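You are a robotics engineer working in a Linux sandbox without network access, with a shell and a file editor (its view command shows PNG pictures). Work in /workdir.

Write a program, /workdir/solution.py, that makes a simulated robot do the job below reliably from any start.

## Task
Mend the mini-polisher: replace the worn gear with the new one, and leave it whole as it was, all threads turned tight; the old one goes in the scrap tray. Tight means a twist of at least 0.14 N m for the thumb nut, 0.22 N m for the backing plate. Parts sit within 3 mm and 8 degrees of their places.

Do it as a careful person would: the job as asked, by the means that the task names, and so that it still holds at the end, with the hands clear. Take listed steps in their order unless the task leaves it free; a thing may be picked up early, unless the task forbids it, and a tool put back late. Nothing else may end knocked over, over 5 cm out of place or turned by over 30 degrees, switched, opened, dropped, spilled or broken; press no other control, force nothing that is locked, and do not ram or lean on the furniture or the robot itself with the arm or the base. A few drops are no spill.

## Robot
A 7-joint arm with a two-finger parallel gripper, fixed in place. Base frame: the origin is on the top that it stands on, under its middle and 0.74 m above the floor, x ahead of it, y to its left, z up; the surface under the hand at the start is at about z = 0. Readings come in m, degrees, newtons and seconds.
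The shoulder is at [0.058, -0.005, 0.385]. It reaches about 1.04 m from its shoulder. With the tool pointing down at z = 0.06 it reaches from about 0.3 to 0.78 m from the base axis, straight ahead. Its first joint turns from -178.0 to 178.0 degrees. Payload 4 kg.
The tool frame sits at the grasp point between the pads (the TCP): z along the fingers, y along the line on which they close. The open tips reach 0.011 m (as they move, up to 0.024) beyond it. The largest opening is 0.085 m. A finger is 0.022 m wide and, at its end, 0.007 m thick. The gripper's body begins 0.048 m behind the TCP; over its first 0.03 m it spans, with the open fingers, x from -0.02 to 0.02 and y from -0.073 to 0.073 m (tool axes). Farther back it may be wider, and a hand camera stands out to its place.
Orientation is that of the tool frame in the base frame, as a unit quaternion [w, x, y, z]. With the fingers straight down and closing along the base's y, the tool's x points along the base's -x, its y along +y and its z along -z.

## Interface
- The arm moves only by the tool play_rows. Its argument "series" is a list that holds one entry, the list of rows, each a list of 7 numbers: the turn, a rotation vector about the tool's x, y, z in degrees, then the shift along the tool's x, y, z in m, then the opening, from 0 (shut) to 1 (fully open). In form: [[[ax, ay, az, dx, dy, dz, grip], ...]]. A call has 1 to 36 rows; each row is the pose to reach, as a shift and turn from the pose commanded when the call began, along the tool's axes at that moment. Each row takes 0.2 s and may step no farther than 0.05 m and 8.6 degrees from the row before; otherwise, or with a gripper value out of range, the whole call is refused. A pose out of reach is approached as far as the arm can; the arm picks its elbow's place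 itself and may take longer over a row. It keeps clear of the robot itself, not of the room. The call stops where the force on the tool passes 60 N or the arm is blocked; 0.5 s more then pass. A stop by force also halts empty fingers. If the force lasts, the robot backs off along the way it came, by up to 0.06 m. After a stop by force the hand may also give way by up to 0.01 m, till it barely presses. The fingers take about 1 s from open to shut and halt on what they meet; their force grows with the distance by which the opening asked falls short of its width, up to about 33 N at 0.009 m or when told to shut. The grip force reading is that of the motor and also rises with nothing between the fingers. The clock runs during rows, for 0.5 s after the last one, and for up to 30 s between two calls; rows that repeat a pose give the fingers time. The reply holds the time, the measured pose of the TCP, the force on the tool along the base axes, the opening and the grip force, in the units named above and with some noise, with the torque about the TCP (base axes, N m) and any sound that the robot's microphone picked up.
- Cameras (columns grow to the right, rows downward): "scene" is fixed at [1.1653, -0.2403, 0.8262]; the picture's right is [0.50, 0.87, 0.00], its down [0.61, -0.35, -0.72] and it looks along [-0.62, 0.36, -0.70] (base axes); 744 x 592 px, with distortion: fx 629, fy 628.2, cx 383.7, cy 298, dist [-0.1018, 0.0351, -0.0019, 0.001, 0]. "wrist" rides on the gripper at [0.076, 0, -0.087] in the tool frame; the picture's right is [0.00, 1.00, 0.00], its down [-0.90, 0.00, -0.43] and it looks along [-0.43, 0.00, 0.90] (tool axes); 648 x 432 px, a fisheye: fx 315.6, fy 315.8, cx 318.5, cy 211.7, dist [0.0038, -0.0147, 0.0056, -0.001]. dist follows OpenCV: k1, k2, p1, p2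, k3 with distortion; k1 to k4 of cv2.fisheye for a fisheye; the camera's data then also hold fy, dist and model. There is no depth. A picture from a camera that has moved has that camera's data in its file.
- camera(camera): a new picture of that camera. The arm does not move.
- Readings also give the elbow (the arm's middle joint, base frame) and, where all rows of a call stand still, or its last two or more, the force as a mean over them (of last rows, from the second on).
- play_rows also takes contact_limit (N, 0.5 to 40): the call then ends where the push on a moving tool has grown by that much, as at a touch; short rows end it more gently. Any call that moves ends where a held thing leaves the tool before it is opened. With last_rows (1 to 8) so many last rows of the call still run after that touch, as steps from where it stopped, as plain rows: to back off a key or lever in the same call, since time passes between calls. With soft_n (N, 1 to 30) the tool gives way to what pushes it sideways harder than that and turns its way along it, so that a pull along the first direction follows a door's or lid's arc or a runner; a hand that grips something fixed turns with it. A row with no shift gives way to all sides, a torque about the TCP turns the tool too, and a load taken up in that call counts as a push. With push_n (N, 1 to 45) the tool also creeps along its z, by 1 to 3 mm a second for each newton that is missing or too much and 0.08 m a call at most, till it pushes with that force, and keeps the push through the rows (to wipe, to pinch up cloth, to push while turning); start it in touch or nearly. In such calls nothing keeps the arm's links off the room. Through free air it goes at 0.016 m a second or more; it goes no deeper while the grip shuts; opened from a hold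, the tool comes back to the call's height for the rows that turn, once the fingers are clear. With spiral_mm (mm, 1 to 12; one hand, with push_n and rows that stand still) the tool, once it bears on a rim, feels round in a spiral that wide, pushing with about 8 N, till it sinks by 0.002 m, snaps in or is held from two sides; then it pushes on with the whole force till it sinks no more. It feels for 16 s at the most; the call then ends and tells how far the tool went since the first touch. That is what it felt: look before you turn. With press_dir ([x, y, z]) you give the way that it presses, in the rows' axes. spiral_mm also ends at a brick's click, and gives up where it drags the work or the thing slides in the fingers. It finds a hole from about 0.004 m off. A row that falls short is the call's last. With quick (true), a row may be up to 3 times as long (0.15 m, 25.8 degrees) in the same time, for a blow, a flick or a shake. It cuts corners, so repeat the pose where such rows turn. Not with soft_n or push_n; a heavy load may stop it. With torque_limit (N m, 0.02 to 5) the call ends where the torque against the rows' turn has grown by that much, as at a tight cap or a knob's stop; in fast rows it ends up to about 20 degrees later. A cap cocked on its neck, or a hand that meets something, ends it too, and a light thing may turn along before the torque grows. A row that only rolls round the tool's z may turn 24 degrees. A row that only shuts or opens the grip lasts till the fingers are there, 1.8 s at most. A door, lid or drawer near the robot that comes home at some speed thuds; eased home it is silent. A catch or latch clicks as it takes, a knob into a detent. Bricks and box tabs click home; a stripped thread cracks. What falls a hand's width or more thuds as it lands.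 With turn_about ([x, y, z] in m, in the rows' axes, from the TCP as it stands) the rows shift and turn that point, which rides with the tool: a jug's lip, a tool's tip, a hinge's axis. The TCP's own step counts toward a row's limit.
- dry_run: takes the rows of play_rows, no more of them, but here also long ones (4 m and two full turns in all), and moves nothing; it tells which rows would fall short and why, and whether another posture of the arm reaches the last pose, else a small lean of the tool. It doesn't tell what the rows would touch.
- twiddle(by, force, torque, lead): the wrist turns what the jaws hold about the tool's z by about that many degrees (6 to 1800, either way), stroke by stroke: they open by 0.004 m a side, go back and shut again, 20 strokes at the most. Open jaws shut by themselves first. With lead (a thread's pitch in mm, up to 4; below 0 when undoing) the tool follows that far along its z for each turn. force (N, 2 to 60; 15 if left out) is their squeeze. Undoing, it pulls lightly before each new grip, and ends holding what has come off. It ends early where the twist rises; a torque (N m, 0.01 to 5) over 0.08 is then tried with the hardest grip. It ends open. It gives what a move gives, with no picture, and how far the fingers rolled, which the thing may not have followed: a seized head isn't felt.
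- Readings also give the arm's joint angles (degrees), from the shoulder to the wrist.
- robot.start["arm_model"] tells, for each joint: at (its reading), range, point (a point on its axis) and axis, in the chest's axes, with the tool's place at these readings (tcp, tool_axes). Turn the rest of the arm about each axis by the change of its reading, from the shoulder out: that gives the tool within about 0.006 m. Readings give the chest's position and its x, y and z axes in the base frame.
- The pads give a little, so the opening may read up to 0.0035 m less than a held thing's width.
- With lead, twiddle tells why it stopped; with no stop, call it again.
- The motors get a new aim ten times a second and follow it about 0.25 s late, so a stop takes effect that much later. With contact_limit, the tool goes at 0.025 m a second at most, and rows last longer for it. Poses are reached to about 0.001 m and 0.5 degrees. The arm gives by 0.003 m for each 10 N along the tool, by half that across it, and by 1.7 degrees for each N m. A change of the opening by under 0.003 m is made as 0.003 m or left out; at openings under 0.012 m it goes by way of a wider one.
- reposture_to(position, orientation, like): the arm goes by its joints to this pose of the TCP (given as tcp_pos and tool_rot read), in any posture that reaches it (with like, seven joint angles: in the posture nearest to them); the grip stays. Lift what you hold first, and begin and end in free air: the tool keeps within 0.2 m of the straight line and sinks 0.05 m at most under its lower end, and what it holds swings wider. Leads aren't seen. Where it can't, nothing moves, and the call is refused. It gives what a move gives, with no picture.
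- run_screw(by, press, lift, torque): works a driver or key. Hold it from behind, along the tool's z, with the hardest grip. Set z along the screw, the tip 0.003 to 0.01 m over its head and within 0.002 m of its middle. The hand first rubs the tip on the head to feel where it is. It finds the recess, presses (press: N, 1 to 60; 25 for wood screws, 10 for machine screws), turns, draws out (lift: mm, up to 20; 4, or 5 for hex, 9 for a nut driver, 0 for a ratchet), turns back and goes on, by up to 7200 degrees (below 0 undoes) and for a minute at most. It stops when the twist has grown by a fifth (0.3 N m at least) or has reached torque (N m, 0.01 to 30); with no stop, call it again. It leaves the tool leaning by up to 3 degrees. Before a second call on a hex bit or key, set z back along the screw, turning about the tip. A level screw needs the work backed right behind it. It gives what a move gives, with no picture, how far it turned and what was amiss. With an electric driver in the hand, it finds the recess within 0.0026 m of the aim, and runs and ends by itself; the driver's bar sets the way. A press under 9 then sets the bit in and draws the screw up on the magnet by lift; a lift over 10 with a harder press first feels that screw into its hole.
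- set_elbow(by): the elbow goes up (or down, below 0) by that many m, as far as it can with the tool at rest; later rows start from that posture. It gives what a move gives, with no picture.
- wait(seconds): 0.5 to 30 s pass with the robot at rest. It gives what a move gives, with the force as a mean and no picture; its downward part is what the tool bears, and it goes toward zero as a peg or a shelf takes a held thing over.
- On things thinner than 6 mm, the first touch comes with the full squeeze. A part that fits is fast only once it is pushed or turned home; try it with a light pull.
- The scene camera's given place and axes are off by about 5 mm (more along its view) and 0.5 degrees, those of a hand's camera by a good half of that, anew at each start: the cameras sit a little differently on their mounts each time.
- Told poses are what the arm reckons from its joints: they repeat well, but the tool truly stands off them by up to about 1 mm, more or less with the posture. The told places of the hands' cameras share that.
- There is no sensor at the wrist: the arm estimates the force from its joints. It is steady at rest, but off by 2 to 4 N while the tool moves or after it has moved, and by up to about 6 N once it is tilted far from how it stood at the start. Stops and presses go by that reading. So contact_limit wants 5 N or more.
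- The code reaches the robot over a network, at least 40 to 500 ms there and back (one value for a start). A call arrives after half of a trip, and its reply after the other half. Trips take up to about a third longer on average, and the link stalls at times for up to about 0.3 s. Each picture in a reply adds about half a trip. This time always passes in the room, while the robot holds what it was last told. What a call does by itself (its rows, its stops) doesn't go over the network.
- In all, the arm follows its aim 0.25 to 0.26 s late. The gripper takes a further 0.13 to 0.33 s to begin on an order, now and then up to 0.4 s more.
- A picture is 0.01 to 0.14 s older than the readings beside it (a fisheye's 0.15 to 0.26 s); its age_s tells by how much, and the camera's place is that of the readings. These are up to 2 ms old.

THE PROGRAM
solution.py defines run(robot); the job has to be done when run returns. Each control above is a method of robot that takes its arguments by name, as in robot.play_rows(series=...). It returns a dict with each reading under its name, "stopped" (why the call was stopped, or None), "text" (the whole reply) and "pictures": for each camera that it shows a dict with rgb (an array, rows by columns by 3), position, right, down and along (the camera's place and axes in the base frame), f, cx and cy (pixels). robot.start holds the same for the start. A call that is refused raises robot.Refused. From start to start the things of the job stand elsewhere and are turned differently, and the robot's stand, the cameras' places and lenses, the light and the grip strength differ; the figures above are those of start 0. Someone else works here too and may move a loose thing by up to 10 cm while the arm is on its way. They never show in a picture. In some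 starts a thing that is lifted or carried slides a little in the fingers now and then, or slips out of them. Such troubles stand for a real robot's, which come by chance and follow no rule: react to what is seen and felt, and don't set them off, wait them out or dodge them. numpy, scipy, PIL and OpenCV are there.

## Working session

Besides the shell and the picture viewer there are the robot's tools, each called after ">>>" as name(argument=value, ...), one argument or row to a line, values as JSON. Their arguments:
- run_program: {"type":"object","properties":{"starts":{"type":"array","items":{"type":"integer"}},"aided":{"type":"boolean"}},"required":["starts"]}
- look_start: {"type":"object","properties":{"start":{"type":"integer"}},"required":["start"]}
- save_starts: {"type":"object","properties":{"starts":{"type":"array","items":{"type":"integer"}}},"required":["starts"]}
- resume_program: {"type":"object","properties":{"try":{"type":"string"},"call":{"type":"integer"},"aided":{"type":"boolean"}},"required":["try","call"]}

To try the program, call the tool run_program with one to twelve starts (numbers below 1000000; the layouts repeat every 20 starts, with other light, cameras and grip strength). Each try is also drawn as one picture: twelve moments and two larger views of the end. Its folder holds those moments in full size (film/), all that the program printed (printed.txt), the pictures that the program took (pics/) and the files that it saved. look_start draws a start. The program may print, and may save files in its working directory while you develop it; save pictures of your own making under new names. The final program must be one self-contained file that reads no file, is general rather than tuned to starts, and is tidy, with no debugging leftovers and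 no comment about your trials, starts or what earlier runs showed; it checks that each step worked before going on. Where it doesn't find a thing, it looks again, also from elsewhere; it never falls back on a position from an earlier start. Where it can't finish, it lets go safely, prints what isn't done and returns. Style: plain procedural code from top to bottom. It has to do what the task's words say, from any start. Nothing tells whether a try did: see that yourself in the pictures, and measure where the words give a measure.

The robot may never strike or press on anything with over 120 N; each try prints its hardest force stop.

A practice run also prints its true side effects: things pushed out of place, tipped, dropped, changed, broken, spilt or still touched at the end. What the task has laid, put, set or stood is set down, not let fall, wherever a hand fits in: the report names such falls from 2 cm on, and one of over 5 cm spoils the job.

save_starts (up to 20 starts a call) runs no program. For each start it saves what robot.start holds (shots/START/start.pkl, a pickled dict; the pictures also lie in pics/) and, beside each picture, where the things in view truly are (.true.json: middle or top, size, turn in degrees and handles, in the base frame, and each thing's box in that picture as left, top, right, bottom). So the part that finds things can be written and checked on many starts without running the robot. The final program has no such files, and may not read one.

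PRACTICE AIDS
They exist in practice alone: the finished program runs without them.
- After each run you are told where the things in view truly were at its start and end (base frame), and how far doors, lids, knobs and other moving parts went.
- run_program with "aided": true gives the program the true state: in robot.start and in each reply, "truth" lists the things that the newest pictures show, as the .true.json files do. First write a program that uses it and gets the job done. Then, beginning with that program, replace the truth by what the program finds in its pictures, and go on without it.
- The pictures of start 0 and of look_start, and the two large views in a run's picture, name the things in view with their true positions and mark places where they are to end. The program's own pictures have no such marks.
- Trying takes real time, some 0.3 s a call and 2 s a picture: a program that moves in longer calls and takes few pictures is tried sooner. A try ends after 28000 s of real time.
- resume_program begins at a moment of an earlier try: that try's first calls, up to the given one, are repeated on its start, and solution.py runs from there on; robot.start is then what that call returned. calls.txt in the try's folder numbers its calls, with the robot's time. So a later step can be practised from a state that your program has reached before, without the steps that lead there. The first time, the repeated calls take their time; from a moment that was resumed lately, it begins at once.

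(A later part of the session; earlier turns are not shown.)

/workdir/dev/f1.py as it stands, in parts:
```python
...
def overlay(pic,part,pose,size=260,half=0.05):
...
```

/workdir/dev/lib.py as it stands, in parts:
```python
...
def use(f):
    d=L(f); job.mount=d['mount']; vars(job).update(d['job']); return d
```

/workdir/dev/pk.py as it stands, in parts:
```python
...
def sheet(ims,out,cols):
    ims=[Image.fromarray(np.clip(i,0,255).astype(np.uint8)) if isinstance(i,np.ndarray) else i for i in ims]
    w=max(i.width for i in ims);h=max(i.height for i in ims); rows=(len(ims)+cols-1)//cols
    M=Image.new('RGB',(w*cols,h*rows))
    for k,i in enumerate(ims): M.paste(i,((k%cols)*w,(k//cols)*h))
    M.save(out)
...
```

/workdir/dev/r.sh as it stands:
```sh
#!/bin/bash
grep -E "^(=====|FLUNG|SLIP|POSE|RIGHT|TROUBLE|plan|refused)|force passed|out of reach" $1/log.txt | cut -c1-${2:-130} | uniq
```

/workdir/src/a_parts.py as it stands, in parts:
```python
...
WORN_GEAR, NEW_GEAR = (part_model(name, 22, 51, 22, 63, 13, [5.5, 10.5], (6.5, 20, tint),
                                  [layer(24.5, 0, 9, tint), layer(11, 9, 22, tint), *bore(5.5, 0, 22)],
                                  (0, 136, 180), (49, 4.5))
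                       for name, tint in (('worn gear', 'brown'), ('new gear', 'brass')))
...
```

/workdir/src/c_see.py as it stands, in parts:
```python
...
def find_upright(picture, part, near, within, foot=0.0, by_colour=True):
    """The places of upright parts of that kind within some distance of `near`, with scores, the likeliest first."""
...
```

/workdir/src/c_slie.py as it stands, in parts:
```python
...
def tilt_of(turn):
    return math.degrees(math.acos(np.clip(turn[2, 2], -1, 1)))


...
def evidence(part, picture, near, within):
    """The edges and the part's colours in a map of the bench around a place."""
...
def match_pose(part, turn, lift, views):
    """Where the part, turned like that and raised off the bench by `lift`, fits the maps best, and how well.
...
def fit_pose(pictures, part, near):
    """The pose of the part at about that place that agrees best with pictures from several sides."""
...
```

```bash
cd /workdir; cat src/c_see.py src/c_slie.py
```

```text
# ---------------------------------------------------------------- finding things in pictures

def circle_points(centre, radii, count=48):
    """Points on level circles about a centre, by radius and angle, and the outward direction for each angle."""
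    angles = np.linspace(0, 2 * np.pi, count, endpoint=False)
    spokes = np.column_stack([np.cos(angles), np.sin(angles), np.zeros(count)])
    return np.asarray(centre) + np.multiply.outer(radii, spokes), spokes[:, :2]


def edge_grain(view):
    """The edges in a map as complex numbers: the angle is twice their direction, the size nears 1 for a clear edge."""
    smooth = cv2.GaussianBlur(np.sqrt(view), (0, 0), 0.8)
    slope = cv2.Sobel(smooth, -1, 1, 0) + 1j * cv2.Sobel(smooth, -1, 0, 1)
    grain = (slope ** 2).sum(2)
    return grain / (np.abs(grain) + 4)


def roundness(view, radii, cell):
    """For each cell of a map, how well the edges around it run along circles of these radii, from -1 to 1."""
    grain, scores = edge_grain(view), []
    for radius in radii:
        ring = disc(radius / cell + 0.7, radius / cell - 0.7)
        steps = np.arange(len(ring)) - len(ring) // 2
        twice = 2 * np.arctan2(steps[:, None], steps)
        scores.append(cv2.filter2D(grain.real, -1, ring * np.cos(twice))
                      + cv2.filter2D(grain.imag, -1, ring * np.sin(twice)))
    return np.mean(scores, 0)


def fit_circles(picture, centre, radii):
    """Refine the centre of concentric level circles from their edges; also gives the share of edges that agree."""
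    image = cv2.GaussianBlur(picture['rgb'].astype(np.float32), (0, 0), 0.5)
    centre, agreed = np.array(centre, float), 0.0
    for span in (1.6 * MM, 1.1 * MM, 0.9 * MM):
        offsets = np.linspace(-span, span, 25)
        rows, gaps, weights = [], [], []
        for index, radius in enumerate(radii):
            inner, spokes = circle_points(centre, radius + offsets - 0.4 * MM)
            outer, _ = circle_points(centre, radius + offsets + 0.4 * MM)
            contrast = np.linalg.norm(sample(image, project(picture, outer)) - sample(image, project(picture, inner)),
                                      axis=2)
            best = contrast.argmax(0)
            rows.append(np.hstack([spokes, np.tile(np.eye(len(radii))[index], (len(spokes), 1))]))
            gaps.append(offsets[best])
            weights.append(ramp(contrast.max(0), 4, 30) * (best > 0) * (best < len(offsets) - 1))
        rows, gaps, weights = np.vstack(rows), np.concatenate(gaps), np.concatenate(weights)
        misfit = np.zeros(len(gaps))
        for _ in range(6):
            trust = weights / (1 + (misfit / (0.25 * MM)) ** 2)
            change = np.linalg.solve(rows.T * trust @ rows + 0.05 * np.eye(rows.shape[1]), rows.T * trust @ gaps)
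            misfit = gaps - rows @ change
        centre[:2] += change[:2]
        agreed = float(np.mean((weights > 0.2) & (np.abs(misfit) < 0.4 * MM)))
    return centre, agreed


def find_upright(picture, part, near, within, foot=0.0, by_colour=True):
    """The places of upright parts of that kind within some distance of `near`, with scores, the likeliest first."""
    cell = 0.8 * MM
    top = foot + part.height
    view, places = plan_view(picture, near, top, within + 0.03, cell)
    score = roundness(view, part.edges, cell) * (np.linalg.norm(places - near, axis=2) <= within)
    if by_colour:
        inner, outer, tint = part.face
        score *= cv2.filter2D(colour(view, tint), -1, disc(outer / cell, inner / cell - 0.5))
    found = []
    for peak in peaks(score, 3, 0.012 / cell):
        if score[peak] > 0.3:
            centre, agreed = fit_circles(picture, [*places[peak], top], part.edges)
            found.append(SimpleNamespace(place=centre[:2], score=float(score[peak]), agreed=agreed))
    return found


def find_ears(picture, place, foot, expected):
    """The direction of the cover's ear that is nearest to the expected one, from the holes in its ears, or None."""
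    cell = 0.6 * MM
    view, _ = plan_view(picture, place, foot + EAR_HEIGHT, STUD_OFFSET + 0.012, cell)
    directions = expected + np.arange(-90, 90, 1.0)
    spokes = np.array([unit(direction) for direction in directions]) * STUD_OFFSET / cell
    score = sample(roundness(view, [4 * MM], cell), len(view) // 2 + np.stack([spokes, -spokes]))
    best = np.argmax(score.sum(0) + score.max(0))
    if score[:, best].max() < 0.55:
        return None
    side = 1 if score[0, best] >= score[1, best] else -1
    hole = [*(place + side * STUD_OFFSET * unit(directions[best])), foot + EAR_HEIGHT]
    hole, _ = fit_circles(picture, hole, [4 * MM])
    return expected + wrap(bearing_of(side * (hole[:2] - place)) - expected)


def find_tray(picture):
    """The middle of the red scrap tray, or None."""
    cell = 3 * MM
    red = (colour(picture['rgb'], 'red') > 0.6).astype(np.uint8)
    body = [[*on_polisher(x, y), z] for x in np.linspace(0.03, 0.275, 6) for y in (-0.036, 0.036) for z in (0.02, 0.1)]
    cv2.fillConvexPoly(red, cv2.convexHull(project(picture, body).astype(np.int32)), 0)
    view, places = plan_view({**picture, 'rgb': red}, job.spindle, TRAY_RIM, 0.6, cell)
    count, labels = cv2.connectedComponents(cv2.morphologyEx((view > 0.5).astype(np.uint8), cv2.MORPH_OPEN,
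                                                             np.ones((5, 5))))
    best = (0.5, None)
    for label in range(1, count):
        inside = places[labels == label].astype(np.float32)
        middle, sides, _ = cv2.minAreaRect(inside)
        sizes = np.array([len(inside) * cell ** 2, sides[0] * sides[1]]) / TRAY_AREA
        merit = np.minimum(sizes, 1 / np.maximum(sizes, 1e-6)).min()
        if merit > best[0] and min(sides) > 0.085:
            best = (merit, np.array(middle))
    return best[1]


def bench_room(picture, centre, half):
    """A map of how far each place on the bench is from anything that is not bare top or mat, and its cells' x, y."""
    cell = 2 * MM
    view, places = plan_view(picture, centre, 0.0, half, cell)
    view = cv2.GaussianBlur(view, (0, 0), 0.9)
    edges = cv2.morphologyEx(np.log(view + 40), cv2.MORPH_GRADIENT, np.ones((3, 3))).max(2) > 0.11
    grey = (view.max(2) < 1.25 * view.min(2)) & (view.min(2) > 70)
    mat = (colour(view, 'blue') > 0.5) & (view[..., 2] > 55)
    bare = np.pad((grey | mat) & ~edges, 1).astype(np.uint8)
    return cv2.distanceTransform(bare, cv2.DIST_L2, 5)[1:-1, 1:-1] * cell, places


def stud_places(spindle, heading):
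    return [spindle + side * STUD_OFFSET * unit(heading + 90) for side in (-1, 1)]


def fit_polisher(pictures, spindle, heading):
    """Fit the spindle's place, the polisher's heading and the camera's mounting error to the nuts in the pictures."""
    top = LEFT_NUT.seat + LEFT_NUT.height
    mount_spread = np.array([3 * MM] * 3 + [0.006] * 3)
    for within in (0.016, 0.005):
        sightings = []
        for picture in pictures:
            for index, stud in enumerate(stud_places(spindle, heading)):
                for nut in find_upright(picture, LEFT_NUT, stud, within, LEFT_NUT.seat)[:1]:
                    if nut.score > 0.5 and nut.agreed > 0.6:
                        sightings.append((picture, index, project(picture, [*nut.place, top])))
        if len(sightings) < 6:
            return None

        def misfit(values):
            studs = stud_places(values[:2], values[2])
            pixels = [project(picture, [*studs[index], top], values[3:]) - seen for picture, index, seen in sightings]
            return np.concatenate([*pixels, 0.3 * values[3:] / mount_spread])

        fit = least_squares(misfit, [*spindle, heading, *job.mount], x_scale=[MM, MM, 1, *mount_spread],
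                            loss='soft_l1', f_scale=0.7)
        spindle, heading, job.mount = fit.x[:2], fit.x[2], fit.x[3:]
        log('calib', len(sightings), fit.x[:3], fit.x[3:] * 1000, 'rms', float(np.sqrt(np.mean(fit.fun[:-6] ** 2))))  # DBG
    return (spindle, heading) if np.median(np.abs(fit.fun[:-6])) < 1.0 else None


# ---------------------------------------------------------------- finding parts that have fallen over

FINE_CELL = 0.8 * MM
FALSE_COLOURS = np.random.default_rng(1).uniform(0, 255, (20, 3)).astype(np.float32)


def tilt_of(turn):
    return math.degrees(math.acos(np.clip(turn[2, 2], -1, 1)))


def surface_points(part, turn):
    """Points on the rims of a turned part, measured from its middle."""
    return (np.vstack([one.rims.reshape(-1, 3) for one in part.layers]) - [0, 0, part.height / 2]) @ turn.T


def resting_turns(part):
    """The ways in which a part can lie on a level top."""
    turns = []
    for tilt in part.rests:
        directions = range(0, 360, 20) if tilt % 180 else range(0, 180, 8) if part is COVER else [0]
        turns += [Rotation.from_euler('ZY', [direction, tilt], degrees=True).as_matrix() for direction in directions]
    return turns


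def tints_of(part):
    return sorted({one.tint for one in part.layers if one.tint})


def evidence(part, picture, near, within):
    """The edges and the part's colours in a map of the bench around a place."""
    margin = round((part.span / 2 + 0.014) / FINE_CELL)
    view, places = plan_view(picture, near, part.height / 2, within + margin * FINE_CELL, FINE_CELL)
    grain = edge_grain(view)
    return SimpleNamespace(eye=camera_pose(picture)[0], near=near, margin=margin,
                           edges=np.dstack([grain.real, grain.imag]).astype(np.float32),
                           tints=np.dstack([colour(view, tint) for tint in tints_of(part)]).astype(np.float32),
                           places=places[margin:-margin, margin:-margin])


def draw_part(part, turn, middle, seen):
    """The numbers of the part's faces as they would show in a map; odd for the sides of layers, even for their ends."""
    faces = np.zeros((2 * seen.margin + 1,) * 2, np.uint8)
    eye_level = (seen.eye - middle) @ turn[:, 2] + part.height / 2
    for index, one in sorted(enumerate(part.layers), key=lambda entry: -abs(entry[1].middle - eye_level)):
        rays = middle + (one.rims - [0, 0, part.height / 2]) @ turn.T - seen.eye
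        cast = seen.eye[:2] + rays[..., :2] * (part.height / 2 - seen.eye[2]) / rays[..., 2:]
        corners = np.round(((cast - middle[:2]) / FINE_CELL + seen.margin) * 16).astype(np.int32)
        cv2.fillConvexPoly(faces, cv2.convexHull(corners.reshape(-1, 2)), 2 * index + 1, shift=4)
        cv2.fillConvexPoly(faces, corners[int(eye_level > one.middle)], 2 * index + 2, shift=4)
    return faces


def match_pose(part, turn, lift, views):
    """Where the part, turned like that and raised off the bench by `lift`, fits the maps best, and how well.
    It may be hidden in one map out of four."""
    height, scores = lift - surface_points(part, turn)[:, 2].min(), []
    face_tints = [None] + [one.tint for one in part.layers for _ in range(2)]
    palette = np.array([[tint == face for tint in tints_of(part)] for face in face_tints], np.float32)
    unlike_bench = [tint in ('brass', 'green', 'brown') for tint in tints_of(part)]
    for seen in views:
        faces = draw_part(part, turn, np.array([*seen.near, height]), seen)
        outline = cv2.morphologyEx(faces, cv2.MORPH_GRADIENT, np.ones((3, 3))) > 0
        around = (cv2.dilate(faces, np.ones((13, 13))) > 0) & (cv2.dilate(faces, np.ones((5, 5))) == 0)
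        grain = edge_grain(FALSE_COLOURS[faces]) * outline
        grain -= grain[outline].mean() * outline  # so that one straight edge cannot pass for a long shape
        grain /= np.sum(np.abs(grain) ** 2)
        tints = palette[faces] / palette[faces].sum() - np.multiply.outer(around / around.sum(), unlike_bench)
        edge_fit = cv2.matchTemplate(seen.edges, np.dstack([grain.real, grain.imag]).astype(np.float32), cv2.TM_CCORR)
        tint_fit = cv2.matchTemplate(seen.tints, tints.astype(np.float32), cv2.TM_CCORR)
        scores.append(edge_fit * np.maximum(tint_fit, 0))
    score = np.sort(scores, 0)[len(views) // 4:].mean(0)
    best = np.unravel_index(np.argmax(score), score.shape)
    return SimpleNamespace(turn=turn, lift=lift, middle=np.array([*views[0].places[best], height]),
                           score=float(score[best]))


def score_of(pose):
    return pose.score


def spot_fallen(picture, part, near, within):
    """The likeliest poses of the part within some distance of `near`, whichever way up it lies."""
    tile, turns, found = 0.04, resting_turns(part), []
    steps = np.arange(-round(within / tile / 2), round(within / tile / 2) + 1) * 2 * tile
    for middle in (near + [x, y] for x in steps for y in steps if math.hypot(x, y) < within + tile / 2):
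        seen = evidence(part, picture, middle, tile + 2 * MM)
        if seen.tints.sum() * FINE_CELL ** 2 > part.waist[0] * part.height / 3:
            found.append(max((match_pose(part, turn, 0.0, [seen]) for turn in turns), key=score_of))
    return sorted(found, key=score_of, reverse=True)


def fit_pose(pictures, part, near):
    """The pose of the part at about that place that agrees best with pictures from several sides."""
    views = [evidence(part, picture, near, 0.014) for picture in pictures]
    rough = [match_pose(part, turn, lift, views) for turn in resting_turns(part) for lift in (0.0, 0.008)]
    fitted = []
    for pose in sorted(rough, key=score_of)[-4:]:
        views = [evidence(part, picture, pose.middle[:2], 0.006) for picture in pictures]
        pose = match_pose(part, pose.turn, pose.lift, views)
        for angle in (12, 12, 8, 8, 4, 4, 2):
            swings = Rotation.from_rotvec(angle * np.vstack([np.eye(3), -np.eye(3)]), degrees=True).as_matrix()
            tries = [(pose.turn @ swing, pose.lift) for swing in swings]
            tries += [(pose.turn, max(0.0, pose.lift + sense * angle * MM / 4)) for sense in (-1, 1)]
            pose = max([pose] + [match_pose(part, turn, lift, views) for turn, lift in tries], key=score_of)
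        fitted.append(pose)
    return max(fitted, key=score_of)
```

```bash
cd /workdir; dev/r.sh runs/033_start9; echo; echo -----------; dev/r.sh runs/033_start14
```

```text
POSE new gear [0.1834 0.2535 0.0145] tilt 156 dir -10 lift 0.0 score 0.5269
RIGHT pose [  0.1842   0.2534   0.0332 -10.0638 -15.    ] cost 21.8336
===== foam pad
FLUNG foam pad
SLIPPED foam pad
plan foam pad -89.8734 0 2.1038
FLUNG foam pad
SLIPPED foam pad
POSE foam pad [ 0.5192 -0.0122  0.011 ] tilt 180 dir 0 lift 0.0 score 0.8099
RIGHT pose [ 5.137e-01 -2.170e-02  2.480e-02 -1.200e+02 -5.000e+01] cost 19.4487
TROUBLE the foam pad cannot be stood up
===== backing plate
FLUNG backing plate
SLIPPED backing plate
POSE backing plate [0.58   0.0853 0.0115] tilt 180 dir 0 lift 0.0 score 0.848
RIGHT pose [ 5.826e-01  7.570e-02  2.390e-02 -7.500e+01 -5.000e+01] cost 20.5128
RIGHT pose [ 6.06300e-01 -1.23000e-02  2.71000e-02  9.02952e+01  6.30000e+01] cost 18.85
RIGHT released at tilt 67.0 [0.6063 0.0028]
plan backing plate 118.5005 0 0.7308
FLUNG backing plate
SLIPPED backing plate
POSE backing plate [0.6007 0.0563 0.0188] tilt 52 dir -85 lift 0.0 score 0.7665
RIGHT pose [ 6.01100e-01  5.12000e-02  3.58000e-02 -8.50711e+01  0.00000e+00] cost 1.258
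RIGHT pose [ 6.05700e-01 -3.95000e-02  2.65000e-02  8.69418e+01  5.10000e+01] cost 1.9772
RIGHT released at tilt 1.109 [ 0.6063 -0.0292]
plan backing plate 27.2165 0 0.7833
===== dust collar
===== grease seal
FLUNG grease seal
SLIPPED grease seal
plan grease seal 45.1266 0 1.9301
===== right thumb nut
FLUNG right thumb nut
SLIPPED right thumb nut
POSE right thumb nut [0.5317 0.0767 0.011 ] tilt 89 dir -154 lift 0.0 score 0.5461
RIGHT pose [ 0.5217  0.0718  0.0282 26.0077 15.    ] cost 8.9485
RIGHT pose [ 4.94700e-01 -9.34000e-02  3.21000e-02 -1.21296e+01 -5.10000e+01] cost 7.5267
RIGHT released at tilt 22.8451 [ 0.4843 -0.0912]
    | out of reach, approached as far as the arm can: row 1 (row 1: joint 6 at its end (1 is at the shoulder); short by 0.033 m an
plan right thumb nut 124.3249 0 1.3699
POSE right thumb nut [ 0.4872 -0.0807  0.0105] tilt 75 dir 169 lift 0.0 score 0.6063
RIGHT pose [  0.4764  -0.0787   0.0282 -10.8199  15.    ] cost 4.9496
RIGHT pose [ 6.56800e-01  1.22000e-02  2.98000e-02 -8.76169e+01 -5.40000e+01] cost 3.8522
RIGHT released at tilt 6.3625 [0.6563 0.0248]
plan right thumb nut 92.2104 0 1.2269
SLIPPED right thumb nut
plan right thumb nut -91.2138 -8 7.7955
===== left thumb nut
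FLUNG left thumb nut
SLIPPED left thumb nut
plan left thumb nut 94.7345 0 1.0365
plan left thumb nut 109.7417 0 1.0256
POSE left thumb nut [ 0.6071 -0.099   0.0137] tilt 176 dir 180 lift 0.0 score 0.7283
RIGHT pose [ 6.045e-01 -9.120e-02  2.840e-02  1.050e+02 -3.000e+01] cost 23.9348
RIGHT pose [ 4.983000e-01 -1.023000e-01  2.410000e-02  1.377247e+02  5.400000e+01] cost 25.9995
RIGHT released at tilt 94.9518 [ 0.4883 -0.0932]
    | out of reach, approached as far as the arm can: row 1 (row 1: joint 6 at its end (1 is at the shoulder); short by 0.036 m an
POSE left thumb nut [ 0.4907 -0.0948  0.0104] tilt 76 dir 136 lift 0.0 score 0.5948
RIGHT pose [ 4.827000e-01 -8.720000e-02  2.820000e-02  1.362947e+02 -1.500000e+01] cost 2.7993
RIGHT pose [5.822000e-01 1.670000e-02 3.020000e-02 1.081823e+02 5.400000e+01] cost 3.9495
RIGHT released at tilt 6.7517 [0.5783 0.0288]
plan left thumb nut 108.0184 0 1.6135
FLUNG left thumb nut
SLIPPED left thumb nut
POSE left thumb nut [ 0.4758 -0.042   0.0108] tilt 86 dir -168 lift 0.0 score 0.5777
RIGHT pose [ 0.4649 -0.0443  0.0282 11.6236 15.    ] cost 7.5677
RIGHT pose [ 5.15300e-01 -9.98000e-02  3.26000e-02 -2.70402e+01 -4.80000e+01] cost 7.6677
    | out of reach, approached as far as the arm can: row 1 (row 1: joint 6 at its end (1 is at the shoulder); short by 0.034 m an
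RIGHT pose [ 5.14500e-01 -9.94000e-02  3.32000e-02 -2.70402e+01 -4.50000e+01] cost 8.2023
RIGHT released at tilt 25.886 [ 0.5063 -0.0952]
    | out of reach, approached as far as the arm can: row 3 (row 3: joint 6 at its end (1 is at the shoulder); short by 0.007 m an
POSE left thumb nut [ 0.4967 -0.0912  0.0109] tilt 88 dir 147 lift 0.0 score 0.6174
RIGHT pose [ 4.873000e-01 -8.520000e-02  2.820000e-02  1.474046e+02 -1.500000e+01] cost 5.3004
RIGHT pose [5.821000e-01 1.720000e-02 3.130000e-02 1.081823e+02 5.400000e+01] cost 6.9594
RIGHT released at tilt 18.7913 [0.5783 0.0288]
plan left thumb nut 137.6549 0 1.5622
===== gear cover
FLUNG gear cover
SLIPPED gear cover
POSE gear cover [0.4643 0.1152 0.0161] tilt 8 dir -102 lift 0.0 score 0.679
RIGHT pose [ 4.67100e-01  1.14900e-01  2.36000e-02 -2.96833e+01 -1.50000e+01] cost 67.1169
POSE gear cover [0.4643 0.1151 0.016 ] tilt 4 dir -112 lift 0.002 score 0.6965
RIGHT pose [ 4.6710e-01  1.1430e-01  2.5600e-02 -2.7966e+01 -1.5000e+01] cost 66.0235
POSE gear cover [0.4643 0.1149 0.0161] tilt 8 dir -102 lift 0.0 score 0.7027
RIGHT pose [ 4.67100e-01  1.14600e-01  2.36000e-02 -2.96833e+01 -1.50000e+01] cost 67.2323
POSE gear cover [0.4645 0.115  0.016 ] tilt 4 dir -112 lift 0.002 score 0.6909
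RIGHT pose [ 4.6730e-01  1.1410e-01  2.5600e-02 -2.7966e+01 -1.5000e+01] cost 66.0748
POSE gear cover [0.4643 0.1151 0.016 ] tilt 4 dir -112 lift 0.002 score 0.6841
RIGHT pose [ 4.6720e-01  1.1430e-01  2.5600e-02 -2.7966e+01 -1.5000e+01] cost 66.1902
POSE gear cover [0.4642 0.1149 0.016 ] tilt 4 dir -112 lift 0.002 score 0.686
RIGHT pose [ 4.6710e-01  1.1410e-01  2.5600e-02 -2.7966e+01 -1.5000e+01] cost 66.0748
POSE gear cover [0.4651 0.115  0.0171] tilt 8 dir -102 lift 0.001 score 0.6835
RIGHT pose [ 4.70300e-01  1.13300e-01  2.53000e-02 -2.96833e+01 -3.00000e+01] cost 67.1682
TROUBLE the gear cover cannot be picked up
===== ball bearing
FLUNG ball bearing
SLIPPED ball bearing
plan ball bearing -14.8734 0 2.0494
===== worn gear
FLUNG worn gear
SLIPPED worn gear
plan worn gear -89.8734 0 4.9628
FLUNG worn gear
SLIPPED worn gear
POSE worn gear [0.4822 0.1087 0.024 ] tilt 98 dir -128 lift 0.0 score 0.3803
RIGHT pose [ 4.807000e-01  1.068000e-01  3.460000e-02 -1.281395e+02 -4.200000e+01] cost 15.2587
RIGHT pose [ 5.036000e-01 -1.015000e-01  2.340000e-02 -1.488644e+02  4.800000e+01] cost 3.9519
RIGHT released at tilt 7.5613 [ 0.4943 -0.1072]
plan worn gear 0.1266 0 2.7821

-----------
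===== foam pad
FLUNG foam pad
SLIPPED foam pad
POSE foam pad [ 0.4255 -0.3365  0.011 ] tilt 180 dir 0 lift 0.0 score 0.8214
RIGHT pose [ 4.166e-01 -3.454e-01  2.220e-02  4.500e+01  6.200e+01] cost 20.3487
RIGHT pose [ 3.36400e-01 -3.58500e-01  3.67000e-02 -3.79024e+01 -5.10000e+01] cost 18.7962
RIGHT released at tilt 67.0 [ 0.3236 -0.3486]
    | out of reach, approached as far as the arm can: row 1 (row 1: joint 6 at its end (1 is at the shoulder); short by 0.033 m an
plan foam pad 14.9705 0 1.4795
FLUNG foam pad
SLIPPED foam pad
POSE foam pad [ 0.4624 -0.3309  0.011 ] tilt 180 dir 0 lift 0.0 score 0.8237
RIGHT pose [ 4.529e-01 -3.364e-01  2.480e-02 -1.500e+02 -5.000e+01] cost 19.2821
RIGHT pose [ 3.40200e-01 -3.38200e-01  3.30000e-02  1.16525e+01  6.30000e+01] cost 19.7731
RIGHT released at tilt 67.0 [ 0.3576 -0.3346]
plan foam pad 14.9705 0 0.9667
===== backing plate
FLUNG backing plate
SLIPPED backing plate
POSE backing plate [ 0.5057 -0.2625  0.0189] tilt 52 dir -70 lift 0.0 score 0.7855
RIGHT pose [ 5.08600e-01 -2.70500e-01  3.54000e-02 -7.00824e+01 -1.50000e+01] cost 2.7716
RIGHT pose [ 4.46100e-01 -3.46300e-01  2.89000e-02  9.37147e+01  3.60000e+01] cost 1.5677
RIGHT released at tilt 1.4708 [ 0.4456 -0.3386]
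plan backing plate 19.0624 0 0.9154
SLIPPED backing plate
POSE backing plate [ 0.3299 -0.28    0.0115] tilt 180 dir 0 lift 0.0 score 0.8545
RIGHT pose [ 3.188e-01 -2.830e-01  2.160e-02  1.500e+01  6.200e+01] cost 21.7462
RIGHT pose [ 4.33700e-01 -2.90900e-01  2.75000e-02 -8.16608e+01 -5.40000e+01] cost 18.0308
RIGHT released at tilt 64.0 [ 0.4316 -0.2766]
    | out of reach, approached as far as the arm can: row 4 (row 4: joint 6 at its end (1 is at the shoulder); short by 0.011 m an
POSE backing plate [ 0.4348 -0.2774  0.0186] tilt 51 dir 91 lift 0.0 score 0.7806
RIGHT pose [ 4.34800e-01 -2.72300e-01  3.57000e-02  9.07297e+01  0.00000e+00] cost 1.5446
RIGHT pose [ 3.34000e-01 -1.93400e-01  2.60000e-02  2.63768e+01  5.10000e+01] cost 1.8157
SLIPPED while righting backing plate
plan backing plate -170.672 0 2.6423
POSE backing plate [ 0.3376 -0.0983  0.0192] tilt 53 dir -91 lift 0.0 score 0.8082
RIGHT pose [ 3.37400e-01 -1.10100e-01  3.44000e-02 -9.08498e+01 -3.00000e+01] cost 2.7125
RIGHT pose [ 0.3387 -0.1911  0.0299 26.3768 24.    ] cost 0.9337
RIGHT released at tilt 0.5348 [ 0.3436 -0.1886]
plan backing plate -18.3583 0 1.2045
===== dust collar
===== grease seal
FLUNG grease seal
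SLIPPED grease seal
plan grease seal -135.0295 0 2.45
===== right thumb nut
FLUNG right thumb nut
SLIPPED right thumb nut
plan right thumb nut 11.2115 0 1.9647
plan right thumb nut 11.2351 0 1.9006
POSE right thumb nut [ 0.4921 -0.2888  0.0142] tilt 176 dir 180 lift 0.0005 score 0.7592
RIGHT pose [ 4.855e-01 -2.995e-01  2.640e-02 -1.200e+02 -5.000e+01] cost 19.2931
RIGHT pose [ 3.376000e-01 -2.740000e-01  2.470000e-02  1.063961e+02  5.100000e+01] cost 21.5324
RIGHT released at tilt 77.0217 [ 0.3336 -0.2606]
POSE right thumb nut [ 0.332  -0.2598  0.0107] tilt 81 dir 108 lift 0.0 score 0.65
RIGHT pose [ 3.286000e-01 -2.492000e-01  2.820000e-02  1.078609e+02 -1.500000e+01] cost 3.6283
RIGHT pose [ 4.85000e-01 -3.30400e-01  2.82000e-02  5.36935e+01  6.30000e+01] cost 2.8886
RIGHT released at tilt 3.1544 [ 0.4936 -0.3186]
plan right thumb nut 98.82 0 1.216
FLUNG right thumb nut
SLIPPED right thumb nut
POSE right thumb nut [ 0.4916 -0.3986  0.0109] tilt 87 dir -128 lift 0.0 score 0.6482
RIGHT pose [ 4.823000e-01 -4.105000e-01  2.840000e-02 -1.280146e+02 -3.000000e+01] cost 2.2176
RIGHT pose [ 4.80600e-01 -3.29000e-01  2.84000e-02  3.86935e+01  5.70000e+01] cost 2.6304
RIGHT released at tilt 0.1524 [ 0.4936 -0.3186]
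plan right thumb nut 98.6775 0 1.216
===== left thumb nut
FLUNG left thumb nut
SLIPPED left thumb nut
POSE left thumb nut [ 0.4693 -0.2006  0.011 ] tilt 89 dir 40 lift 0.0 score 0.5151
RIGHT pose [ 4.747e-01 -1.961e-01  2.720e-02 -1.400e+02  0.000e+00] cost 12.1859
RIGHT pose [ 4.341000e-01 -3.574000e-01  3.020000e-02 -1.030268e+02 -4.800000e+01] cost 12.0808
RIGHT released at tilt 41.0 [ 0.4356 -0.3506]
POSE left thumb nut [ 0.438  -0.3442  0.0106] tilt 79 dir 82 lift 0.0 score 0.6392
RIGHT pose [ 4.39600e-01 -3.33300e-01  2.82000e-02  8.20374e+01 -1.50000e+01] cost 3.2068
RIGHT pose [ 3.24100e-01 -2.70600e-01  2.91000e-02  4.63961e+01  5.70000e+01] cost 5.0363
RIGHT released at tilt 7.0068 [ 0.3336 -0.2606]
plan left thumb nut -178.6733 0 1.666
FLUNG left thumb nut
SLIPPED left thumb nut
POSE left thumb nut [ 0.4222 -0.2802  0.0108] tilt 84 dir -156 lift 0.0 score 0.5507
RIGHT pose [ 4.085000e-01 -2.863000e-01  2.840000e-02 -1.558403e+02 -3.000000e+01] cost 3.2225
RIGHT pose [ 4.22800e-01 -3.61000e-01  2.93000e-02  1.66398e+01  5.40000e+01] cost 2.9365
RIGHT released at tilt 0.3922 [ 0.4376 -0.3566]
plan left thumb nut 61.5551 0 1.1006
===== gear cover
FLUNG gear cover
SLIPPED gear cover
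POSE gear cover [ 0.4547 -0.1539  0.0121] tilt 180 dir 56 lift 0.0 score 0.724
RIGHT pose [ 4.595e-01 -1.569e-01  3.000e-02 -3.200e+01 -3.000e+01] cost 88.8597
POSE gear cover [ 0.4547 -0.1539  0.0121] tilt 180 dir 56 lift 0.0 score 0.7302
RIGHT pose [ 4.595e-01 -1.569e-01  3.000e-02 -3.200e+01 -3.000e+01] cost 88.7443
POSE gear cover [ 0.4547 -0.1539  0.0121] tilt 180 dir 56 lift 0.0 score 0.7344
RIGHT pose [ 4.595e-01 -1.569e-01  3.000e-02 -3.200e+01 -3.000e+01] cost 88.8597
POSE gear cover [ 0.4547 -0.1539  0.0121] tilt 180 dir 56 lift 0.0 score 0.732
RIGHT pose [ 4.595e-01 -1.569e-01  3.000e-02 -3.200e+01 -3.000e+01] cost 88.7443
POSE gear cover [ 0.4547 -0.1539  0.0121] tilt 180 dir 56 lift 0.0 score 0.7348
RIGHT pose [ 4.595e-01 -1.569e-01  3.000e-02 -3.200e+01 -3.000e+01] cost 88.7443
POSE gear cover [ 0.4547 -0.1539  0.0121] tilt 180 dir 56 lift 0.0 score 0.728
RIGHT pose [ 4.595e-01 -1.569e-01  3.000e-02 -3.200e+01 -3.000e+01] cost 88.7443
POSE gear cover [ 0.4547 -0.1539  0.0121] tilt 180 dir 56 lift 0.0 score 0.7294
RIGHT pose [ 4.595e-01 -1.569e-01  3.000e-02 -3.200e+01 -3.000e+01] cost 88.8597
POSE gear cover [ 0.4547 -0.1539  0.0121] tilt 180 dir 56 lift 0.0 score 0.7352
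RIGHT pose [ 4.595e-01 -1.569e-01  3.000e-02 -3.200e+01 -3.000e+01] cost 88.7443
TROUBLE the gear cover cannot be picked up
===== ball bearing
FLUNG ball bearing
SLIPPED ball bearing
plan ball bearing -135.0295 0 2.4756
===== worn gear
FLUNG worn gear
SLIPPED worn gear
plan worn gear -60.0295 0 3.5365
SLIPPED worn gear
plan worn gear -15.0295 0 3.4449
```

```bash
cd /workdir; grep -n -E "^(=====|FLUNG|TROUBLE)" runs/033_start9/log.txt | head -8; sed -n 1,110p runs/033_start9/log.txt | cut -c1-190 | grep -v -E "^#[0-9]+ (move|roll|play)" | head -70
```

```text
88:===== foam pad
103:FLUNG foam pad
138:FLUNG foam pad
274:TROUBLE the foam pad cannot be stood up
280:===== backing plate
310:FLUNG backing plate
398:FLUNG backing plate
489:===== dust collar
#4 PIC 0004_locate_polisher wrist
#7 PIC 0007_survey wrist
#11 PIC 0011_survey wrist
#15 PIC 0015_survey wrist
#19 PIC 0019_survey wrist
#24 PIC 0024_look_at wrist
#27 PIC 0027_look_at wrist
calib 8 [0.3898 0.1903 0.0981] [ 1.1704  2.3263  2.2361 -2.9117  9.3764 -1.3957] rms 0.1566
calib 8 [0.3898 0.1903 0.1266] [ 1.0462  2.3621  2.2532 -2.6795  9.849  -1.4582] rms 0.1505
side -1 {1: np.int64(5325), -1: np.int64(13328)}
   T new gear [0.176, 0.254, 0.011] yaw 81.0 tilt 0 [0.0, 0.022]
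spot new gear [([0.1778, 0.2537], 0.4, 0.46), ([0.3599, 0.1979], 0.3, 0.24)]
   T new gear [0.176, 0.254, 0.011] yaw 81.0 tilt 0 [0.0, 0.022]
spot new gear [([0.3608, 0.1807], 0.42, 0.33)]
   T new gear [0.176, 0.254, 0.011] yaw 81.0 tilt 0 [0.0, 0.022]
spot new gear [([0.1773, 0.2533], 0.49, 0.44), ([0.3537, 0.1205], 0.37, 0.34), ([0.3534, 0.2564], 0.35, 0.27)]
rivals [1.1856 1.1856]
   T new gear [0.176, 0.254, 0.011] yaw 81.0 tilt 0 [0.0, 0.022]
spot new gear [([0.1789, 0.2531], 0.68, 0.53)]
rivals [0.5821 1.3622 1.3622 0.8955]
   T new gear [0.176, 0.254, 0.011] yaw 81.0 tilt 0 [0.0, 0.022]
spot new gear []
   T new gear [0.176, 0.254, 0.011] yaw 81.0 tilt 0 [0.0, 0.022]
spot new gear [([0.1775, 0.2543], 0.57, 0.51)]
rivals [1.2445 1.2445 0.8455]
#30 PIC 0030_look_at wrist
   T new gear [0.176, 0.254, 0.011] yaw 81.0 tilt 0 [0.0, 0.022]
spot new gear [([0.3686, 0.1227], 0.33, 0.4), ([0.3683, 0.259], 0.32, 0.41)]
#35 PIC 0035_look_at wrist
   T new gear [0.176, 0.254, 0.011] yaw 81.0 tilt 0 [0.0, 0.022]
spot new gear [([0.1779, 0.2555], 0.36, 0.49), ([0.3897, 0.1447], 0.33, 0.25)]
fallen? new gear [0.1882 0.2527 0.0156] 136 0.3487
#39 PIC 0039_look_at wrist
#42 PIC 0042_look_at wrist
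#45 PIC 0045_look_at wrist
#48 PIC 0048_look_at wrist
   T new gear [0.176, 0.254, 0.011] yaw 81.0 tilt 0 [0.0, 0.022]
POSE new gear [0.1834 0.2535 0.0145] tilt 156 dir -10 lift 0.0 score 0.5269
#52 PIC 0052_look_at wrist
#55 PIC 0055_look_at wrist
#56 jaws<stand_up<search t 74.8 p [0.5806, -0.0393, 0.2702] a 0.0 F [-0.41, 0.18, -1.26] Tz 0.03 w 0.0633 gf 0.1 J [2, 11, 10] 
dry [  0.1842   0.2534   0.0332 -10.0638 -15.    ] every row is in reach
RIGHT pose [  0.1842   0.2534   0.0332 -10.0638 -15.    ] cost 21.8336
#64 jaws<stand_up<search t 87.4 p [0.1838, 0.2532, 0.0335] a -10.1 F [1.8, 0.66, -3.6] Tz 0.14 w 0.0 gf 23.3 J [40, -13, -30] 
#65 jaws<stand_up<search t 89.2 p [0.1838, 0.2532, 0.0335] a -10.1 F [1.81, 0.68, -3.62] Tz 0.14 w 0.0628 gf 0.1 J [40, -13, -30] 
#69 stand_up<search<survey t 97.8 p [0.2611, 0.3685, 0.4496] a 61.5 F [0.0, 0.3, -0.3] Tz -0.14 w 0.0628 gf 0.0 J [57, -5, -1] 
[57.4, 15.0, -5.2, 80.9, 1.4, 84.2, -1.1]
#71 PIC 0071_survey scene
   T scrap tray [0.755, 0.26, 0.004] yaw 0.0 tilt None None
tray [0.7498 0.2503]
#75 PIC 0075_look_at wrist
===== foam pad
#79 jaws<take_off<remove t 114.0 p [0.3893, 0.1901, 0.1701] a -0.0 F [-1.01, 1.13, 0.53] Tz 0.02 w 0.0432 gf 3.8 J [49, 26, -5] 
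#86 jaws<fling<remove t 127.1 p [0.5712, 0.0362, 0.1711] a 94.2 F [0.51, -0.92, -2.44] Tz -0.03 w 0.0853 gf 0.1 J [-51, -67, 116] 
    | heard: thud
FLUNG foam pad
SLIPPED foam pad
#89 jaws<remove t 132.6 p [0.5709, 0.036, 0.2407] a 94.5 F [0.81, 1.19, -1.26] Tz -0.08 w 0.066 gf 0.0 J [-19, -40, 67] 
feel foam pad -4.4597
```

```bash
cd /workdir; cat dev/lib.py; cat dev/pk.py; ls runs/033_start9 | head -30; ls runs
```

```text
import sys, pickle, time, glob; sys.path.insert(0,'/workdir/dev')
exec(''.join(open(n).read() for n in sorted(glob.glob('/workdir/src/[a-z]_*.py'))))
np.set_printoptions(precision=4,suppress=True,linewidth=170)
def log(*a): print(*[np.round(x, 4) if isinstance(x, (np.ndarray, float, np.floating)) else x for x in a])
def truth(*a): pass
job.mount=np.zeros(6); job.places={}; job.hold=None
from pk import sheet
def L(f): return pickle.load(open(f,'rb'))
def use(f):
    d=L(f); job.mount=d['mount']; vars(job).update(d['job']); return d
import sys, pickle, glob, numpy as np
from PIL import Image, ImageDraw
def pmont(files, out, cols=3, crop=None, scale=1):
    ims=[]
    for f in files:
        im=Image.fromarray(pickle.load(open(f,'rb'))['picture']['rgb'])
        if crop: im=im.crop(crop)
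        if scale!=1: im=im.resize((int(im.width*scale),int(im.height*scale)),Image.LANCZOS)
        ImageDraw.Draw(im).text((3,3),f[-34:],fill=(255,0,255)); ims.append(im)
    sheet(ims,out,cols)
def sheet(ims,out,cols):
    ims=[Image.fromarray(np.clip(i,0,255).astype(np.uint8)) if isinstance(i,np.ndarray) else i for i in ims]
    w=max(i.width for i in ims);h=max(i.height for i in ims); rows=(len(ims)+cols-1)//cols
    M=Image.new('RGB',(w*cols,h*rows))
    for k,i in enumerate(ims): M.paste(i,((k%cols)*w,(k//cols)*h))
    M.save(out)
if __name__=='__main__':
    import argparse
    ap=argparse.ArgumentParser(); ap.add_argument('out'); ap.add_argument('files',nargs='+'); ap.add_argument('-c',type=int,default=3); ap.add_argument('-s',type=float,default=1); ap.add_argument('--crop')
    a=ap.parse_args(); pmont(a.files,a.out,a.c,tuple(map(int,a.crop.split(','))) if a.crop else None,a.s)
0004_locate_polisher.pkl
0007_survey.pkl
0011_survey.pkl
0015_survey.pkl
0019_survey.pkl
0024_look_at.pkl
0027_look_at.pkl
0030_look_at.pkl
0035_look_at.pkl
0039_look_at.pkl
0042_look_at.pkl
0045_look_at.pkl
0048_look_at.pkl
0052_look_at.pkl
0055_look_at.pkl
0071_survey.pkl
0075_look_at.pkl
0097_look_at.pkl
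0103_grip_upright.pkl
0123_look_at.pkl
0128_look_at.pkl
0132_look_at.pkl
0135_look_at.pkl
0138_look_at.pkl
0141_look_at.pkl
0145_look_at.pkl
0148_look_at.pkl
0288_look_at.pkl
0293_look_at.pkl
0297_look_at.pkl
002_start0
003_start0
004_start0
005_start0
006_start0
007_start0
008_start0
009_start0
010_start0
011_start0
012_start0
013_start0
014_start0
015_start0
016_start0
017_start0
018_start0
019_start0
019_start1
019_start11
019_start13
019_start14
019_start16
019_start17
019_start3
019_start5
019_start6
019_start7
019_start8
020_start0
020_start8
021_start1
021_start14
021_start3
021_start5
022_start10
022_start11
022_start12
022_start13
022_start15
022_start16
022_start17
022_start2
022_start4
022_start6
022_start7
022_start9
023_start13
024_start13
025_start9
026_start9
027_start1
027_start13
027_start14
027_start15
027_start23
027_start28
027_start30
027_start5
028_start9
029_start9
030_start9
031_start9
032_start9
033_start14
033_start6
033_start9
```

```bash
cd /workdir; python3 dev/pk.py /tmp/m.png runs/033_start9/0024_look_at.pkl runs/033_start9/0030_look_at.pkl runs/033_start9/0035_look_at.pkl runs/033_start9/0048_look_at.pkl -c 2; grep -E "new gear|rivals" runs/022_start9/log.txt | head -24 | cut -c1-170
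```

```text
===== find the polisher, the new gear and the scrap tray
   T new gear [0.176, 0.254, 0.011] yaw 81.0 tilt 0 [0.0, 0.022]
spot new gear [([0.1774, 0.2534], 0.42, 0.4), ([0.3602, 0.1973], 0.35, 0.32)]
   T new gear [0.176, 0.254, 0.011] yaw 81.0 tilt 0 [0.0, 0.022]
spot new gear [([0.36, 0.1809], 0.39, 0.27)]
   T new gear [0.176, 0.254, 0.011] yaw 81.0 tilt 0 [0.0, 0.022]
spot new gear [([0.1773, 0.2539], 0.46, 0.51), ([0.3566, 0.1205], 0.35, 0.16), ([0.3534, 0.2563], 0.34, 0.34)]
rivals [1.1398 1.1398]
   T new gear [0.176, 0.254, 0.011] yaw 81.0 tilt 0 [0.0, 0.022]
spot new gear [([0.1794, 0.2531], 0.64, 0.41)]
rivals [0.7455 1.125  1.125  0.7676]
   T new gear [0.176, 0.254, 0.011] yaw 81.0 tilt 0 [0.0, 0.022]
spot new gear []
   T new gear [0.176, 0.254, 0.011] yaw 81.0 tilt 0 [0.0, 0.022]
spot new gear [([0.1774, 0.2546], 0.56, 0.46), ([0.3895, 0.1556], 0.3, 0.4)]
rivals [1.197  1.197  0.8013]
   T new gear [0.176, 0.254, 0.011] yaw 81.0 tilt 0 [0.0, 0.022]
spot new gear [([0.3681, 0.2595], 0.32, 0.38), ([0.3682, 0.1224], 0.31, 0.39)]
   T new gear [0.176, 0.254, 0.011] yaw 81.0 tilt 0 [0.0, 0.022]
spot new gear [([0.1771, 0.2552], 0.34, 0.52), ([0.3897, 0.1453], 0.33, 0.33)]
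   T new gear [0.176, 0.254, 0.011] yaw 81.0 tilt 0 [0.0, 0.022]
spot new gear [([0.176, 0.2535], 0.83, 0.58)]
rivals [1.3258 1.3258]
===== fit the new gear
```

View /tmp/m.png

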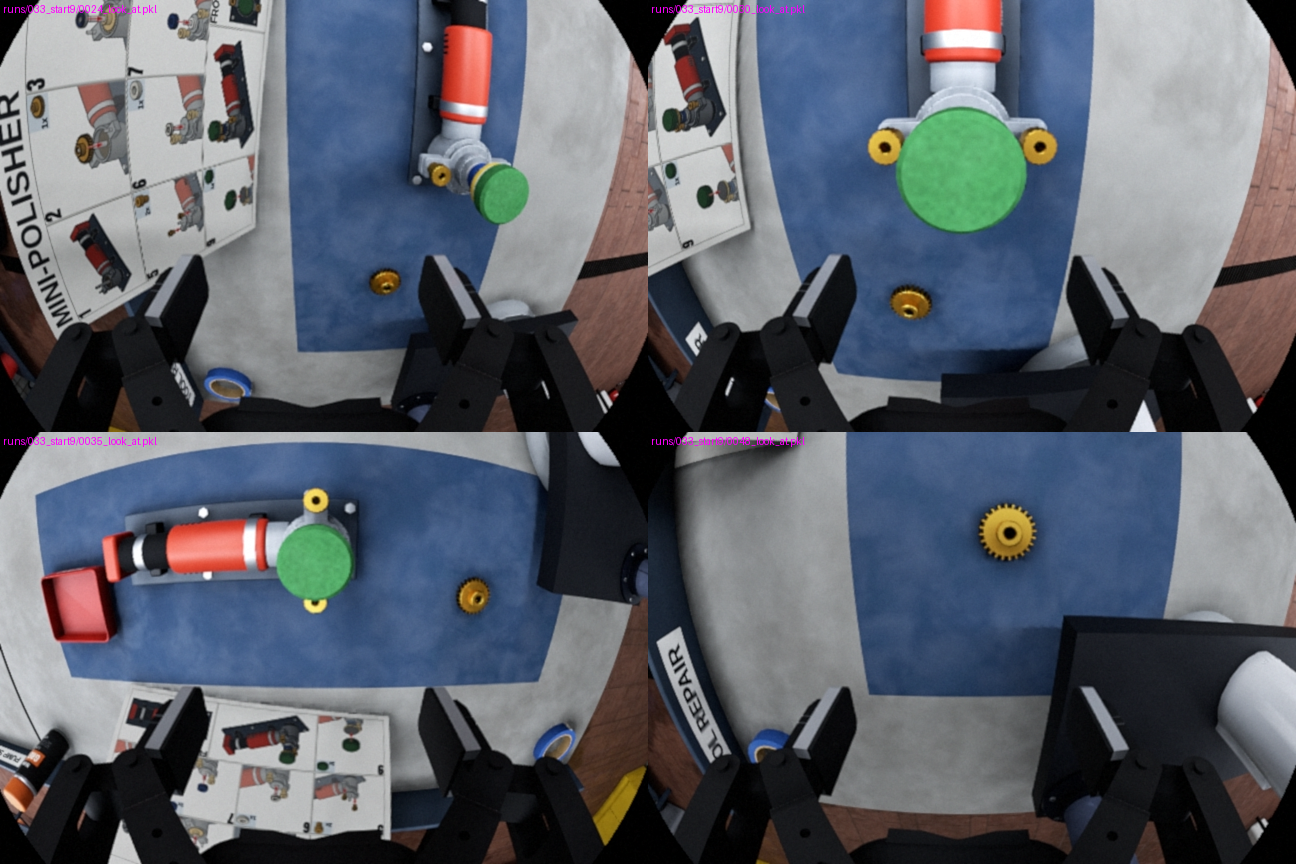

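```bash
cd /workdir; cat dev/f1.py | head -40; for r in runs/022_start{9,2,4,6,7,10,11,12}; do grep -A12 "===== fit the new gear" $r/log.txt | grep -E "^spot|rivals|PIC" | head -6 | cut -c1-130; grep -E "^in hand new gear" $r/log.txt | head -2| cut -c1-140; echo; done
```

```text
exec(open('dev/lib.py').read())
from PIL import Image, ImageDraw
PARTS={p.name:p for p in TAKING_APART+[NEW_GEAR]}; PARTS['thumb nut']=LEFT_NUT
def overlay(pic,part,pose,size=260,half=0.05):
    px=project(pic,pose.middle); r=max(length(project(pic,pose.middle+[half*(1.4 if part is COVER else 0.8),0,0])-px),12)
    im=Image.fromarray(pic['rgb']).resize((size,size),Image.LANCZOS,box=None) if 0 else Image.fromarray(pic['rgb']).transform((size,size),Image.EXTENT,(px[0]+.5-r,px[1]+.5-r,px[0]+.5+r,px[1]+.5+r),Image.BICUBIC)
    d=ImageDraw.Draw(im)
    for one in part.layers:
        for rim in one.rims:
            q=(project(pic,pose.middle+(rim-[0,0,part.height/2])@pose.turn.T)-px)/r*size/2+size/2
            d.line([tuple(a) for a in q]+[tuple(q[0])],fill=(255,0,255),width=1)
    d.text((2,2),f'{part.name} {pose.score:.2f} t{tilt_of(pose.turn):.0f} l{pose.lift*1000:.0f}',fill=(255,0,0))
    return im
if __name__=='__main__':
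    fs=sorted(glob.glob('runs/027_start28/*_run.pkl')); ims=[]
    for i in range(0,len(fs),3):
        ds=[use(f) for f in fs[i:i+3]]; name,c,tilt=ds[0]['part']; part=PARTS[name]; t=time.time()
        pose=fit_pose([d['picture'] for d in ds],part,np.array(c[:2])+[0.004,-0.003])
        print(name,c,tilt,'->',pose.middle,round(tilt_of(pose.turn)),pose.lift,round(pose.score,2),round(time.time()-t,1))
        ims+=[overlay(d['picture'],part,pose,200) for d in ds]
    sheet(ims,'/tmp/m.png',9)
#282 PIC 0282_look_at wrist
spot new gear [([0.1766, 0.2535], 0.81, 0.75)]
rivals [1.0873 1.0873]
#286 PIC 0286_pick_up wrist
spot new gear [([0.1769, 0.2538], 0.75, 0.84)]
in hand new gear hold [ 0.2295  0.     38.    ] [([0.01, -0.21], 0.7, 0.64)]
in hand new gear hold [ 0.2295  0.     38.    ] [([-0.59, 0.1], 0.62, 0.59)]

#274 PIC 0274_look_at wrist
spot new gear [([0.3608, 0.3962], 0.83, 0.81)]
rivals [1.1624 1.1624]
#279 PIC 0279_pick_up wrist
in hand new gear hold [-0.0376 -0.     36.9   ] [([0.18, -0.09], 0.75, 0.64)]
in hand new gear hold [-0.0376 -0.     36.9   ] [([-0.03, -0.03], 0.67, 0.67)]

#272 PIC 0272_look_at wrist
spot new gear [([0.3892, -0.0194], 0.8, 0.79)]
rivals [1.1175 1.1175]
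#276 PIC 0276_pick_up wrist
spot new gear [([0.3892, -0.0193], 0.76, 0.86)]
in hand new gear hold [-0.0649  0.     37.5   ] [([-0.28, 0.66], 0.65, 0.68)]
in hand new gear hold [-0.0649  0.     37.5   ] [([0.08, 0.21], 0.69, 0.68)]

#271 PIC 0271_look_at wrist
spot new gear [([0.138, -0.2441], 0.81, 0.74)]
rivals [1.2225 1.2225]
#275 PIC 0275_pick_up wrist
spot new gear [([0.1377, -0.244], 0.76, 0.97)]
in hand new gear hold [ 0.2433  0.     37.4   ] [([0.09, -0.24], 0.7, 0.6)]
in hand new gear hold [ 0.2433  0.     37.4   ] [([-0.58, -0.08], 0.6, 0.53)]

#287 PIC 0287_look_at wrist
spot new gear [([0.3986, 0.0608], 0.81, 0.89)]
rivals [1.0958 1.0958]
#292 PIC 0292_pick_up wrist
in hand new gear hold [ 0.1233  0.     37.    ] [([-1.26, 0.02], 0.81, 0.7)]
in hand new gear hold [ 0.1233  0.     37.    ] [([-1.14, -0.11], 0.55, 0.68)]

#294 PIC 0294_look_at wrist
spot new gear [([0.2226, 0.2026], 0.81, 0.67)]
rivals [1.217 1.217]
#299 PIC 0299_pick_up wrist
in hand new gear hold [ 0.3719 -0.     37.8   ] [([0.12, -0.3], 0.68, 0.59)]
in hand new gear hold [ 0.3719 -0.     37.8   ] [([-0.01, 0.1], 0.63, 0.6)]

#277 PIC 0277_look_at wrist
spot new gear [([0.2413, 0.2349], 0.78, 0.71)]
rivals [1.0873 1.0873]
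#281 PIC 0281_pick_up wrist
spot new gear [([0.2419, 0.2354], 0.69, 0.88)]
in hand new gear hold [-0.307 -0.    37.2  ] [([-0.04, 0.48], 0.75, 0.68)]
in hand new gear hold [-0.307 -0.    37.2  ] [([-0.4, 0.23], 0.72, 0.74)]

#272 PIC 0272_look_at wrist
spot new gear [([0.1668, 0.2152], 0.82, 0.81)]
rivals [1.1078 1.1078]
#277 PIC 0277_pick_up wrist
in hand new gear hold [ 1.5377 -0.     38.5613] [([0.01, 0.14], 0.61, 0.76)]
in hand new gear hold [ 1.5377 -0.     38.5613] [([-0.12, 0.01], 0.7, 0.62)]
```

```bash
cd /workdir; cat > /tmp/t1.py <<'E'
exec(open('dev/f1.py').read().split("if __name__")[0])
ds=[use(f'runs/033_start9/{n:04d}_look_at.pkl') for n in (39,42,45,48)]
pics=[d['picture'] for d in ds]
part=NEW_GEAR
near=np.array([0.1882,0.2527])
views=[evidence(part,p,near,0.014) for p in pics]
up=match_pose(part,np.eye(3),0,views); print(up.middle,up.score,[match_pose(part,np.eye(3),0,[v]).score for v in views])
pose=fit_pose(pics,part,near); print(pose.middle,tilt_of(pose.turn),pose.score)
ims=[overlay(p,part,up,300) for p in pics]+[overlay(p,part,pose,300) for p in pics]
sheet(ims,'/tmp/m.png',4)
for p in pics: print(find_upright(p,part,near,0.02))
E
python3 /tmp/t1.py
```

```text
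[0.177  0.2535 0.0111] 0.4895297586917877 [0.55645751953125, 0.5139516592025757, 0.42415907979011536, 0.3518485128879547]
[0.1834 0.2535 0.0145] 156.23165578119247 0.5268099308013916
[namespace(place=array([0.177 , 0.2533]), score=0.7710237503051758, agreed=0.4895833333333333)]
[namespace(place=array([0.1765, 0.2536]), score=0.7659245133399963, agreed=0.5208333333333334)]
[namespace(place=array([0.1766, 0.2536]), score=0.8274703025817871, agreed=0.65625)]
[namespace(place=array([0.1764, 0.2535]), score=0.814199686050415, agreed=0.75)]
```

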